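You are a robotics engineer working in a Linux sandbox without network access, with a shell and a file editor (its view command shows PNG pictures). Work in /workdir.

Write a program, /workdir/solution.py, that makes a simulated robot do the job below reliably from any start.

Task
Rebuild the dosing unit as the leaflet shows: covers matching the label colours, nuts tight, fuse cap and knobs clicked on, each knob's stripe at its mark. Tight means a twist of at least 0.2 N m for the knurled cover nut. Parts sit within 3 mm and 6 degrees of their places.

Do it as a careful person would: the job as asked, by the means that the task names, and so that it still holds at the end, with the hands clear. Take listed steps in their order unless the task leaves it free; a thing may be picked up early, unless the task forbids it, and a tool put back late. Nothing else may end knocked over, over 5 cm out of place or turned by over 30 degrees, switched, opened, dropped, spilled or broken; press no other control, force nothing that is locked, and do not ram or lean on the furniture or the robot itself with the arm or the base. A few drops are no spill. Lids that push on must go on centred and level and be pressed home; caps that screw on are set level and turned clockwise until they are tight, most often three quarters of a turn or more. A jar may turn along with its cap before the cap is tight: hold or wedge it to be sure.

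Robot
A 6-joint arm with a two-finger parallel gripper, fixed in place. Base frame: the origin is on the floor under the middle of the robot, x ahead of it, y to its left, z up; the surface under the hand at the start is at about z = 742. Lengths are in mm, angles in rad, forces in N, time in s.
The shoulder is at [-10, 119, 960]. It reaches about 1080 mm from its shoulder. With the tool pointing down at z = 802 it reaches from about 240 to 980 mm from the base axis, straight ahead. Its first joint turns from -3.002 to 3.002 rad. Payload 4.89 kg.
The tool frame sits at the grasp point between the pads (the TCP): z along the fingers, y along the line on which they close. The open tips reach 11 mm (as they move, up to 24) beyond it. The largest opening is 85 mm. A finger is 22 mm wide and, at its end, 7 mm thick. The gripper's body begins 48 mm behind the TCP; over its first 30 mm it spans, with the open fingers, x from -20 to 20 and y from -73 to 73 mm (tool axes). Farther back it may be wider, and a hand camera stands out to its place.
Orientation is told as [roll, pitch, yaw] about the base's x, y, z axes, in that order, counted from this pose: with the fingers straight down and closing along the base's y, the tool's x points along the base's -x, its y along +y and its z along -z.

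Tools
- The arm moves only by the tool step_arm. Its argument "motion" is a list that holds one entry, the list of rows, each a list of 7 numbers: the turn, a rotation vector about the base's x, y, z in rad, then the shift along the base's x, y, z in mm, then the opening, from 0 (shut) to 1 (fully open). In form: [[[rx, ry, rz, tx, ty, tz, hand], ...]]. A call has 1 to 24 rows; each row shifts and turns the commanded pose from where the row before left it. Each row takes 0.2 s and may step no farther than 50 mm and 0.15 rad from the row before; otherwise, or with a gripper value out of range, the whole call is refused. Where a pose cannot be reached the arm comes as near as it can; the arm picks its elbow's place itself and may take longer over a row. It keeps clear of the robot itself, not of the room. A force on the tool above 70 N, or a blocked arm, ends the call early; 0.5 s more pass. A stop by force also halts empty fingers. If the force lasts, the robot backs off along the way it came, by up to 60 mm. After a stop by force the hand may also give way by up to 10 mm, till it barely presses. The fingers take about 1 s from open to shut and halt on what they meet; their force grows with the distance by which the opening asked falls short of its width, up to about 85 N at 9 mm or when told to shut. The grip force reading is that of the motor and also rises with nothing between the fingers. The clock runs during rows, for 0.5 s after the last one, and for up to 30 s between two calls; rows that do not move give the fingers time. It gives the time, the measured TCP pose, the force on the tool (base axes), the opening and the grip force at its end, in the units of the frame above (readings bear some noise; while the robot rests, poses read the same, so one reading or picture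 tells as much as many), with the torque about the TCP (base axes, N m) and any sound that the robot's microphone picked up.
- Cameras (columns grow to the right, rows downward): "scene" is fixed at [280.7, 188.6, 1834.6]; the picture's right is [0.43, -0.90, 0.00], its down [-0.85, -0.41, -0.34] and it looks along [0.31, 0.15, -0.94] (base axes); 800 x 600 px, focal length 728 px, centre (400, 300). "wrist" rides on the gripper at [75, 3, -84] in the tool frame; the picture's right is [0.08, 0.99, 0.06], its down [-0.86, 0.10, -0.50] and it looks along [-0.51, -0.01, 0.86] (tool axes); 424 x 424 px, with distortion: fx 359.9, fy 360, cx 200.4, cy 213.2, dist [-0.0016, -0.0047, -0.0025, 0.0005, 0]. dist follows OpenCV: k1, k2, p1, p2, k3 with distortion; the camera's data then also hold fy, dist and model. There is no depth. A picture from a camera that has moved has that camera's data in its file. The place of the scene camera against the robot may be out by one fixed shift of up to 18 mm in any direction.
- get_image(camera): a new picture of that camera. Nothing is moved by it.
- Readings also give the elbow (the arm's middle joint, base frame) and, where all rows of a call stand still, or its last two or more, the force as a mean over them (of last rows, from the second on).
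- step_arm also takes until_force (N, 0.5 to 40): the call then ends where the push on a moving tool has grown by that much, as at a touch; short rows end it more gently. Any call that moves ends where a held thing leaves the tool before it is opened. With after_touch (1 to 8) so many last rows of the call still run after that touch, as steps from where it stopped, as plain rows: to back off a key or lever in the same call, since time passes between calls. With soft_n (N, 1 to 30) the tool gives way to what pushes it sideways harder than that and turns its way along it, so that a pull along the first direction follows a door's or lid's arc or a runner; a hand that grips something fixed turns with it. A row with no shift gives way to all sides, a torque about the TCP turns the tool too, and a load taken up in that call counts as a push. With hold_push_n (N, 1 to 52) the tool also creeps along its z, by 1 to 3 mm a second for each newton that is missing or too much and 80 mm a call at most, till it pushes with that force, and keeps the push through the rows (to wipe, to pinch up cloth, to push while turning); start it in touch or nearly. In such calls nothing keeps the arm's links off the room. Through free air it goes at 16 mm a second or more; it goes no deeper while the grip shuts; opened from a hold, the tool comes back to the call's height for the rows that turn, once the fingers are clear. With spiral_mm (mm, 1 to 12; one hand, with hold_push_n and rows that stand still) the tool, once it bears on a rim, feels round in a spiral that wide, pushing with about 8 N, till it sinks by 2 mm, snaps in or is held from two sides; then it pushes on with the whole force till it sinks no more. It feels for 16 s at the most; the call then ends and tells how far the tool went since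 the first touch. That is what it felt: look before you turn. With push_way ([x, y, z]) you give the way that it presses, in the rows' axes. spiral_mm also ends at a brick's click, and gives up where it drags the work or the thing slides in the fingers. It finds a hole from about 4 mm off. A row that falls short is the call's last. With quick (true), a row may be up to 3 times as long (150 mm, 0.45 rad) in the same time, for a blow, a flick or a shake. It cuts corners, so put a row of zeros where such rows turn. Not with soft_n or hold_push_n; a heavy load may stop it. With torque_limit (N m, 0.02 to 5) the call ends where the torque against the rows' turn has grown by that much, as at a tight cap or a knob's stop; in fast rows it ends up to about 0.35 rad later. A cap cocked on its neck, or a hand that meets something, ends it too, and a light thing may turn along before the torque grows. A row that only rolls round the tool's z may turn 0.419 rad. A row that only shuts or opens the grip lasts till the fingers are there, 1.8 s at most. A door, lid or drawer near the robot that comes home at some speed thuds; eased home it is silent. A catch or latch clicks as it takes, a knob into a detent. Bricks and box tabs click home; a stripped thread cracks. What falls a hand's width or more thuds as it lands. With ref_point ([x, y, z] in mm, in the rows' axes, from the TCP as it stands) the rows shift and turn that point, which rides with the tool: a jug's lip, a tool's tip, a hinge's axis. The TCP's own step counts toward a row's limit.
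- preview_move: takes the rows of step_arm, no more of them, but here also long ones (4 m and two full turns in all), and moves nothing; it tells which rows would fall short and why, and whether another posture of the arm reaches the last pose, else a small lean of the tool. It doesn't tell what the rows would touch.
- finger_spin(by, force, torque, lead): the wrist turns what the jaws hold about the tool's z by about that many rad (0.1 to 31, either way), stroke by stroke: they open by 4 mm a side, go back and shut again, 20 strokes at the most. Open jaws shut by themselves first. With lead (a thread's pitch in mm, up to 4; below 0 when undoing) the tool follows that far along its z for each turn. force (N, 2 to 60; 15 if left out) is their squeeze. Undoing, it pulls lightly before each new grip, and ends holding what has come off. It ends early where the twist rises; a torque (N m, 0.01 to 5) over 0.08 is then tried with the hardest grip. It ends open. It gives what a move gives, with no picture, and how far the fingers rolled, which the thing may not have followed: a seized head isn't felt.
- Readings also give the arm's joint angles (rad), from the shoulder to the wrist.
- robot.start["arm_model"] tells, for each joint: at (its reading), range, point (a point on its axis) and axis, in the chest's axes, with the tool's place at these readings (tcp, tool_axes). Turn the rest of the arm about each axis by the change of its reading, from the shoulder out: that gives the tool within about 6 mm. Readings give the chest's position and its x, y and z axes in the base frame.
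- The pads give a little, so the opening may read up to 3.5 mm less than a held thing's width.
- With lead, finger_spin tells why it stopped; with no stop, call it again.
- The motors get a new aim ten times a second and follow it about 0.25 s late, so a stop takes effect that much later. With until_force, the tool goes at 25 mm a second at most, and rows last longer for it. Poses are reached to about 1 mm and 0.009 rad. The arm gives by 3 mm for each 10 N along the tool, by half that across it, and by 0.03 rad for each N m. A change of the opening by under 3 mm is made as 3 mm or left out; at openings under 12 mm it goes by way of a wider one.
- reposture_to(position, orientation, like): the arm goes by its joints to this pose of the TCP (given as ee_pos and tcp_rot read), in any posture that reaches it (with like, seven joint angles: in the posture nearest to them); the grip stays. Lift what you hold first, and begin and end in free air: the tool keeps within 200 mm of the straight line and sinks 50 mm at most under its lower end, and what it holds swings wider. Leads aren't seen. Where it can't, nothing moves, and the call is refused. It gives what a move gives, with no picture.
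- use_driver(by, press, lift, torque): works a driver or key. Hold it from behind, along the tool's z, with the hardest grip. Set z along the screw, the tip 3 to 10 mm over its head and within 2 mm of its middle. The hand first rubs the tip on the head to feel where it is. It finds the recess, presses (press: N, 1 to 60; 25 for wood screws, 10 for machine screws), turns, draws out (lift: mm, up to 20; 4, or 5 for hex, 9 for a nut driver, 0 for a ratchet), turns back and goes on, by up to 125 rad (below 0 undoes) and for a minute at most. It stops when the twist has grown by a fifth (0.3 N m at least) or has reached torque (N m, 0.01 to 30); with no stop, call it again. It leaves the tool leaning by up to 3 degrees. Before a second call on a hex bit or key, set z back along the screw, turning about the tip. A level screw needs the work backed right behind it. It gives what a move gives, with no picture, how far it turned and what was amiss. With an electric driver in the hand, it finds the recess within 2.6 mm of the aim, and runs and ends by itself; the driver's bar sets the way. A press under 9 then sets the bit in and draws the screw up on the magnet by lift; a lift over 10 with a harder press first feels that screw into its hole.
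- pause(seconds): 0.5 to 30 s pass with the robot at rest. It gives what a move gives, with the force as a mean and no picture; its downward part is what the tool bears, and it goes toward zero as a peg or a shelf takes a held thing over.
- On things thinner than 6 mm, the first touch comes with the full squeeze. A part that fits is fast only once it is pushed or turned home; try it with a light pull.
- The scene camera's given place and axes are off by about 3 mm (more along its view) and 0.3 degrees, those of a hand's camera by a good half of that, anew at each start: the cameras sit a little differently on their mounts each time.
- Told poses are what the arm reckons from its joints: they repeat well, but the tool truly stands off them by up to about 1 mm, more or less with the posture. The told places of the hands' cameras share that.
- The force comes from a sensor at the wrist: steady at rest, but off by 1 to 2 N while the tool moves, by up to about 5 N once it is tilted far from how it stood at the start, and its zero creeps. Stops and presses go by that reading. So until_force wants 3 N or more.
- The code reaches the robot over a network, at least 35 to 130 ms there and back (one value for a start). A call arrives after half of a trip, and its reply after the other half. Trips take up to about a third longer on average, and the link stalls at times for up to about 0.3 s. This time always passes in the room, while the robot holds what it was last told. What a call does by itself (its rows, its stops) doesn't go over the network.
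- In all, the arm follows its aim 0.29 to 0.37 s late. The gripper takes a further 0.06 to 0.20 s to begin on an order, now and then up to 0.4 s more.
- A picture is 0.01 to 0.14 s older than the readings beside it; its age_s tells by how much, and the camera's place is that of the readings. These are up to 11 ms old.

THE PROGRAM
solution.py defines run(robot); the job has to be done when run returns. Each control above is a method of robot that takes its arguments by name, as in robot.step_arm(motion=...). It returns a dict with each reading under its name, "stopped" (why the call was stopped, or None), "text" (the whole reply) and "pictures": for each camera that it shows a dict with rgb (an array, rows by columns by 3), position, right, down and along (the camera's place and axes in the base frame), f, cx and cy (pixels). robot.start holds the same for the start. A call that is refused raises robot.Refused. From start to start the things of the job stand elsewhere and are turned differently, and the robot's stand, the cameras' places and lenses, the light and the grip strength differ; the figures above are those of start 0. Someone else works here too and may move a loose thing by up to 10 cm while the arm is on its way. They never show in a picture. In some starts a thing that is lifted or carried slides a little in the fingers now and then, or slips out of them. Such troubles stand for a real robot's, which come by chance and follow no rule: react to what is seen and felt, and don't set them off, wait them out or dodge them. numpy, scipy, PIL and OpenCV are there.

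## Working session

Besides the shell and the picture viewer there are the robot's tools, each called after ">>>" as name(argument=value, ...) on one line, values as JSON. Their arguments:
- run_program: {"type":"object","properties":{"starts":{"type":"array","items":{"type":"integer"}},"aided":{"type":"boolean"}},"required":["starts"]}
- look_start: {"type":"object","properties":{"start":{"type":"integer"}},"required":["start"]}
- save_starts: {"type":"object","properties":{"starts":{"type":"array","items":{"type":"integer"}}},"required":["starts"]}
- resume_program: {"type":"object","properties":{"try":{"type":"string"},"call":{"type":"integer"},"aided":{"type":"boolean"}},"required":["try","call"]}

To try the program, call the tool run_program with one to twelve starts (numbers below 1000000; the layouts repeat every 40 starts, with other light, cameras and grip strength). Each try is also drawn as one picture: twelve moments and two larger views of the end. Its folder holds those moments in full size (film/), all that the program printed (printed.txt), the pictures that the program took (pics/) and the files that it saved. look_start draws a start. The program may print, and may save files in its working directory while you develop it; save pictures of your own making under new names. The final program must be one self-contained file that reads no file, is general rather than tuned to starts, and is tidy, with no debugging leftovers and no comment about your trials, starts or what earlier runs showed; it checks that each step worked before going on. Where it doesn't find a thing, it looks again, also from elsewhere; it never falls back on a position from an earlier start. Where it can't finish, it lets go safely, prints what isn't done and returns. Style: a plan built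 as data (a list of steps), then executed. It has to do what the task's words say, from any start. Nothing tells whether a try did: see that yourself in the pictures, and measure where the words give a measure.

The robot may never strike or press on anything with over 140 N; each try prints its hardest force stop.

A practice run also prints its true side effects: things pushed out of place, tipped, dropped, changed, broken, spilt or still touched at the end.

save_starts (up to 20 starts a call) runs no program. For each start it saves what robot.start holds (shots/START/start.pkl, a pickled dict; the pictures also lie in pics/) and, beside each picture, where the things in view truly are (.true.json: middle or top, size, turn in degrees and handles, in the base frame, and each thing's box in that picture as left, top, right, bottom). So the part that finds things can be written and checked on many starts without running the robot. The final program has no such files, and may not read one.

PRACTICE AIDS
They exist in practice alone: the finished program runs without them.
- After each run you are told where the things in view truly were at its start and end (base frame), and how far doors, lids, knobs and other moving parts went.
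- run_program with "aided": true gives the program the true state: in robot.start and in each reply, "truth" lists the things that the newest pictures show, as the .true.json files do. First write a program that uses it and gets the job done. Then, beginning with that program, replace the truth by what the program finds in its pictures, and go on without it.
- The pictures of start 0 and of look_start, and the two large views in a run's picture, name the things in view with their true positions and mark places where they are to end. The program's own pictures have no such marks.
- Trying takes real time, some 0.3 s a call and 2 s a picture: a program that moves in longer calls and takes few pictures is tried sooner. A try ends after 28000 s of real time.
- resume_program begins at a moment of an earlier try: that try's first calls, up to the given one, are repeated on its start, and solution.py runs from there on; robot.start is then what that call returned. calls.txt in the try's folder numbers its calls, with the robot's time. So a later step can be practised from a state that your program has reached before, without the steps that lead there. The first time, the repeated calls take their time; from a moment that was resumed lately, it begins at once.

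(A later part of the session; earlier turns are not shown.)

View /workdir/v/a.png

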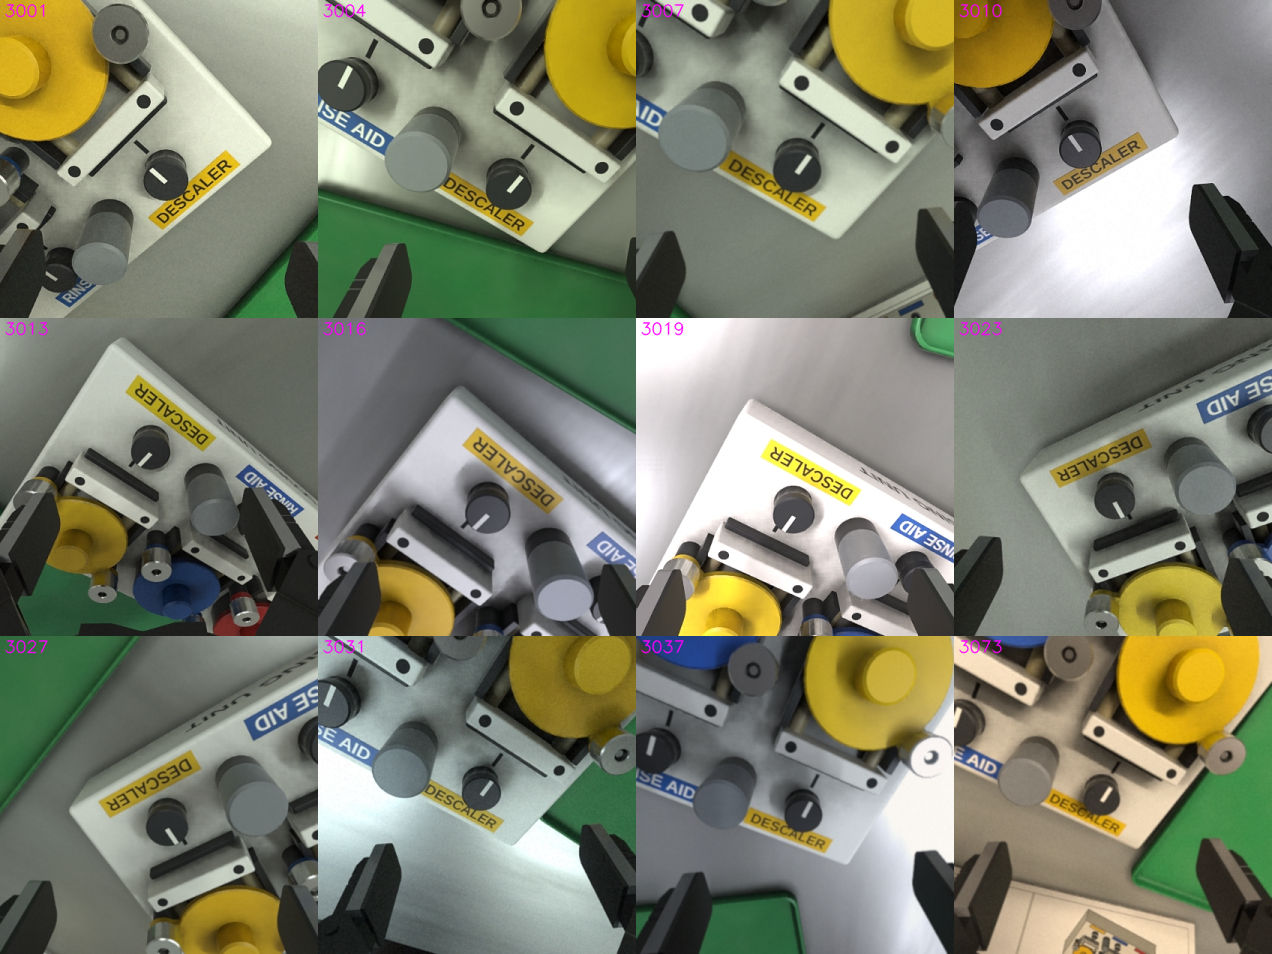

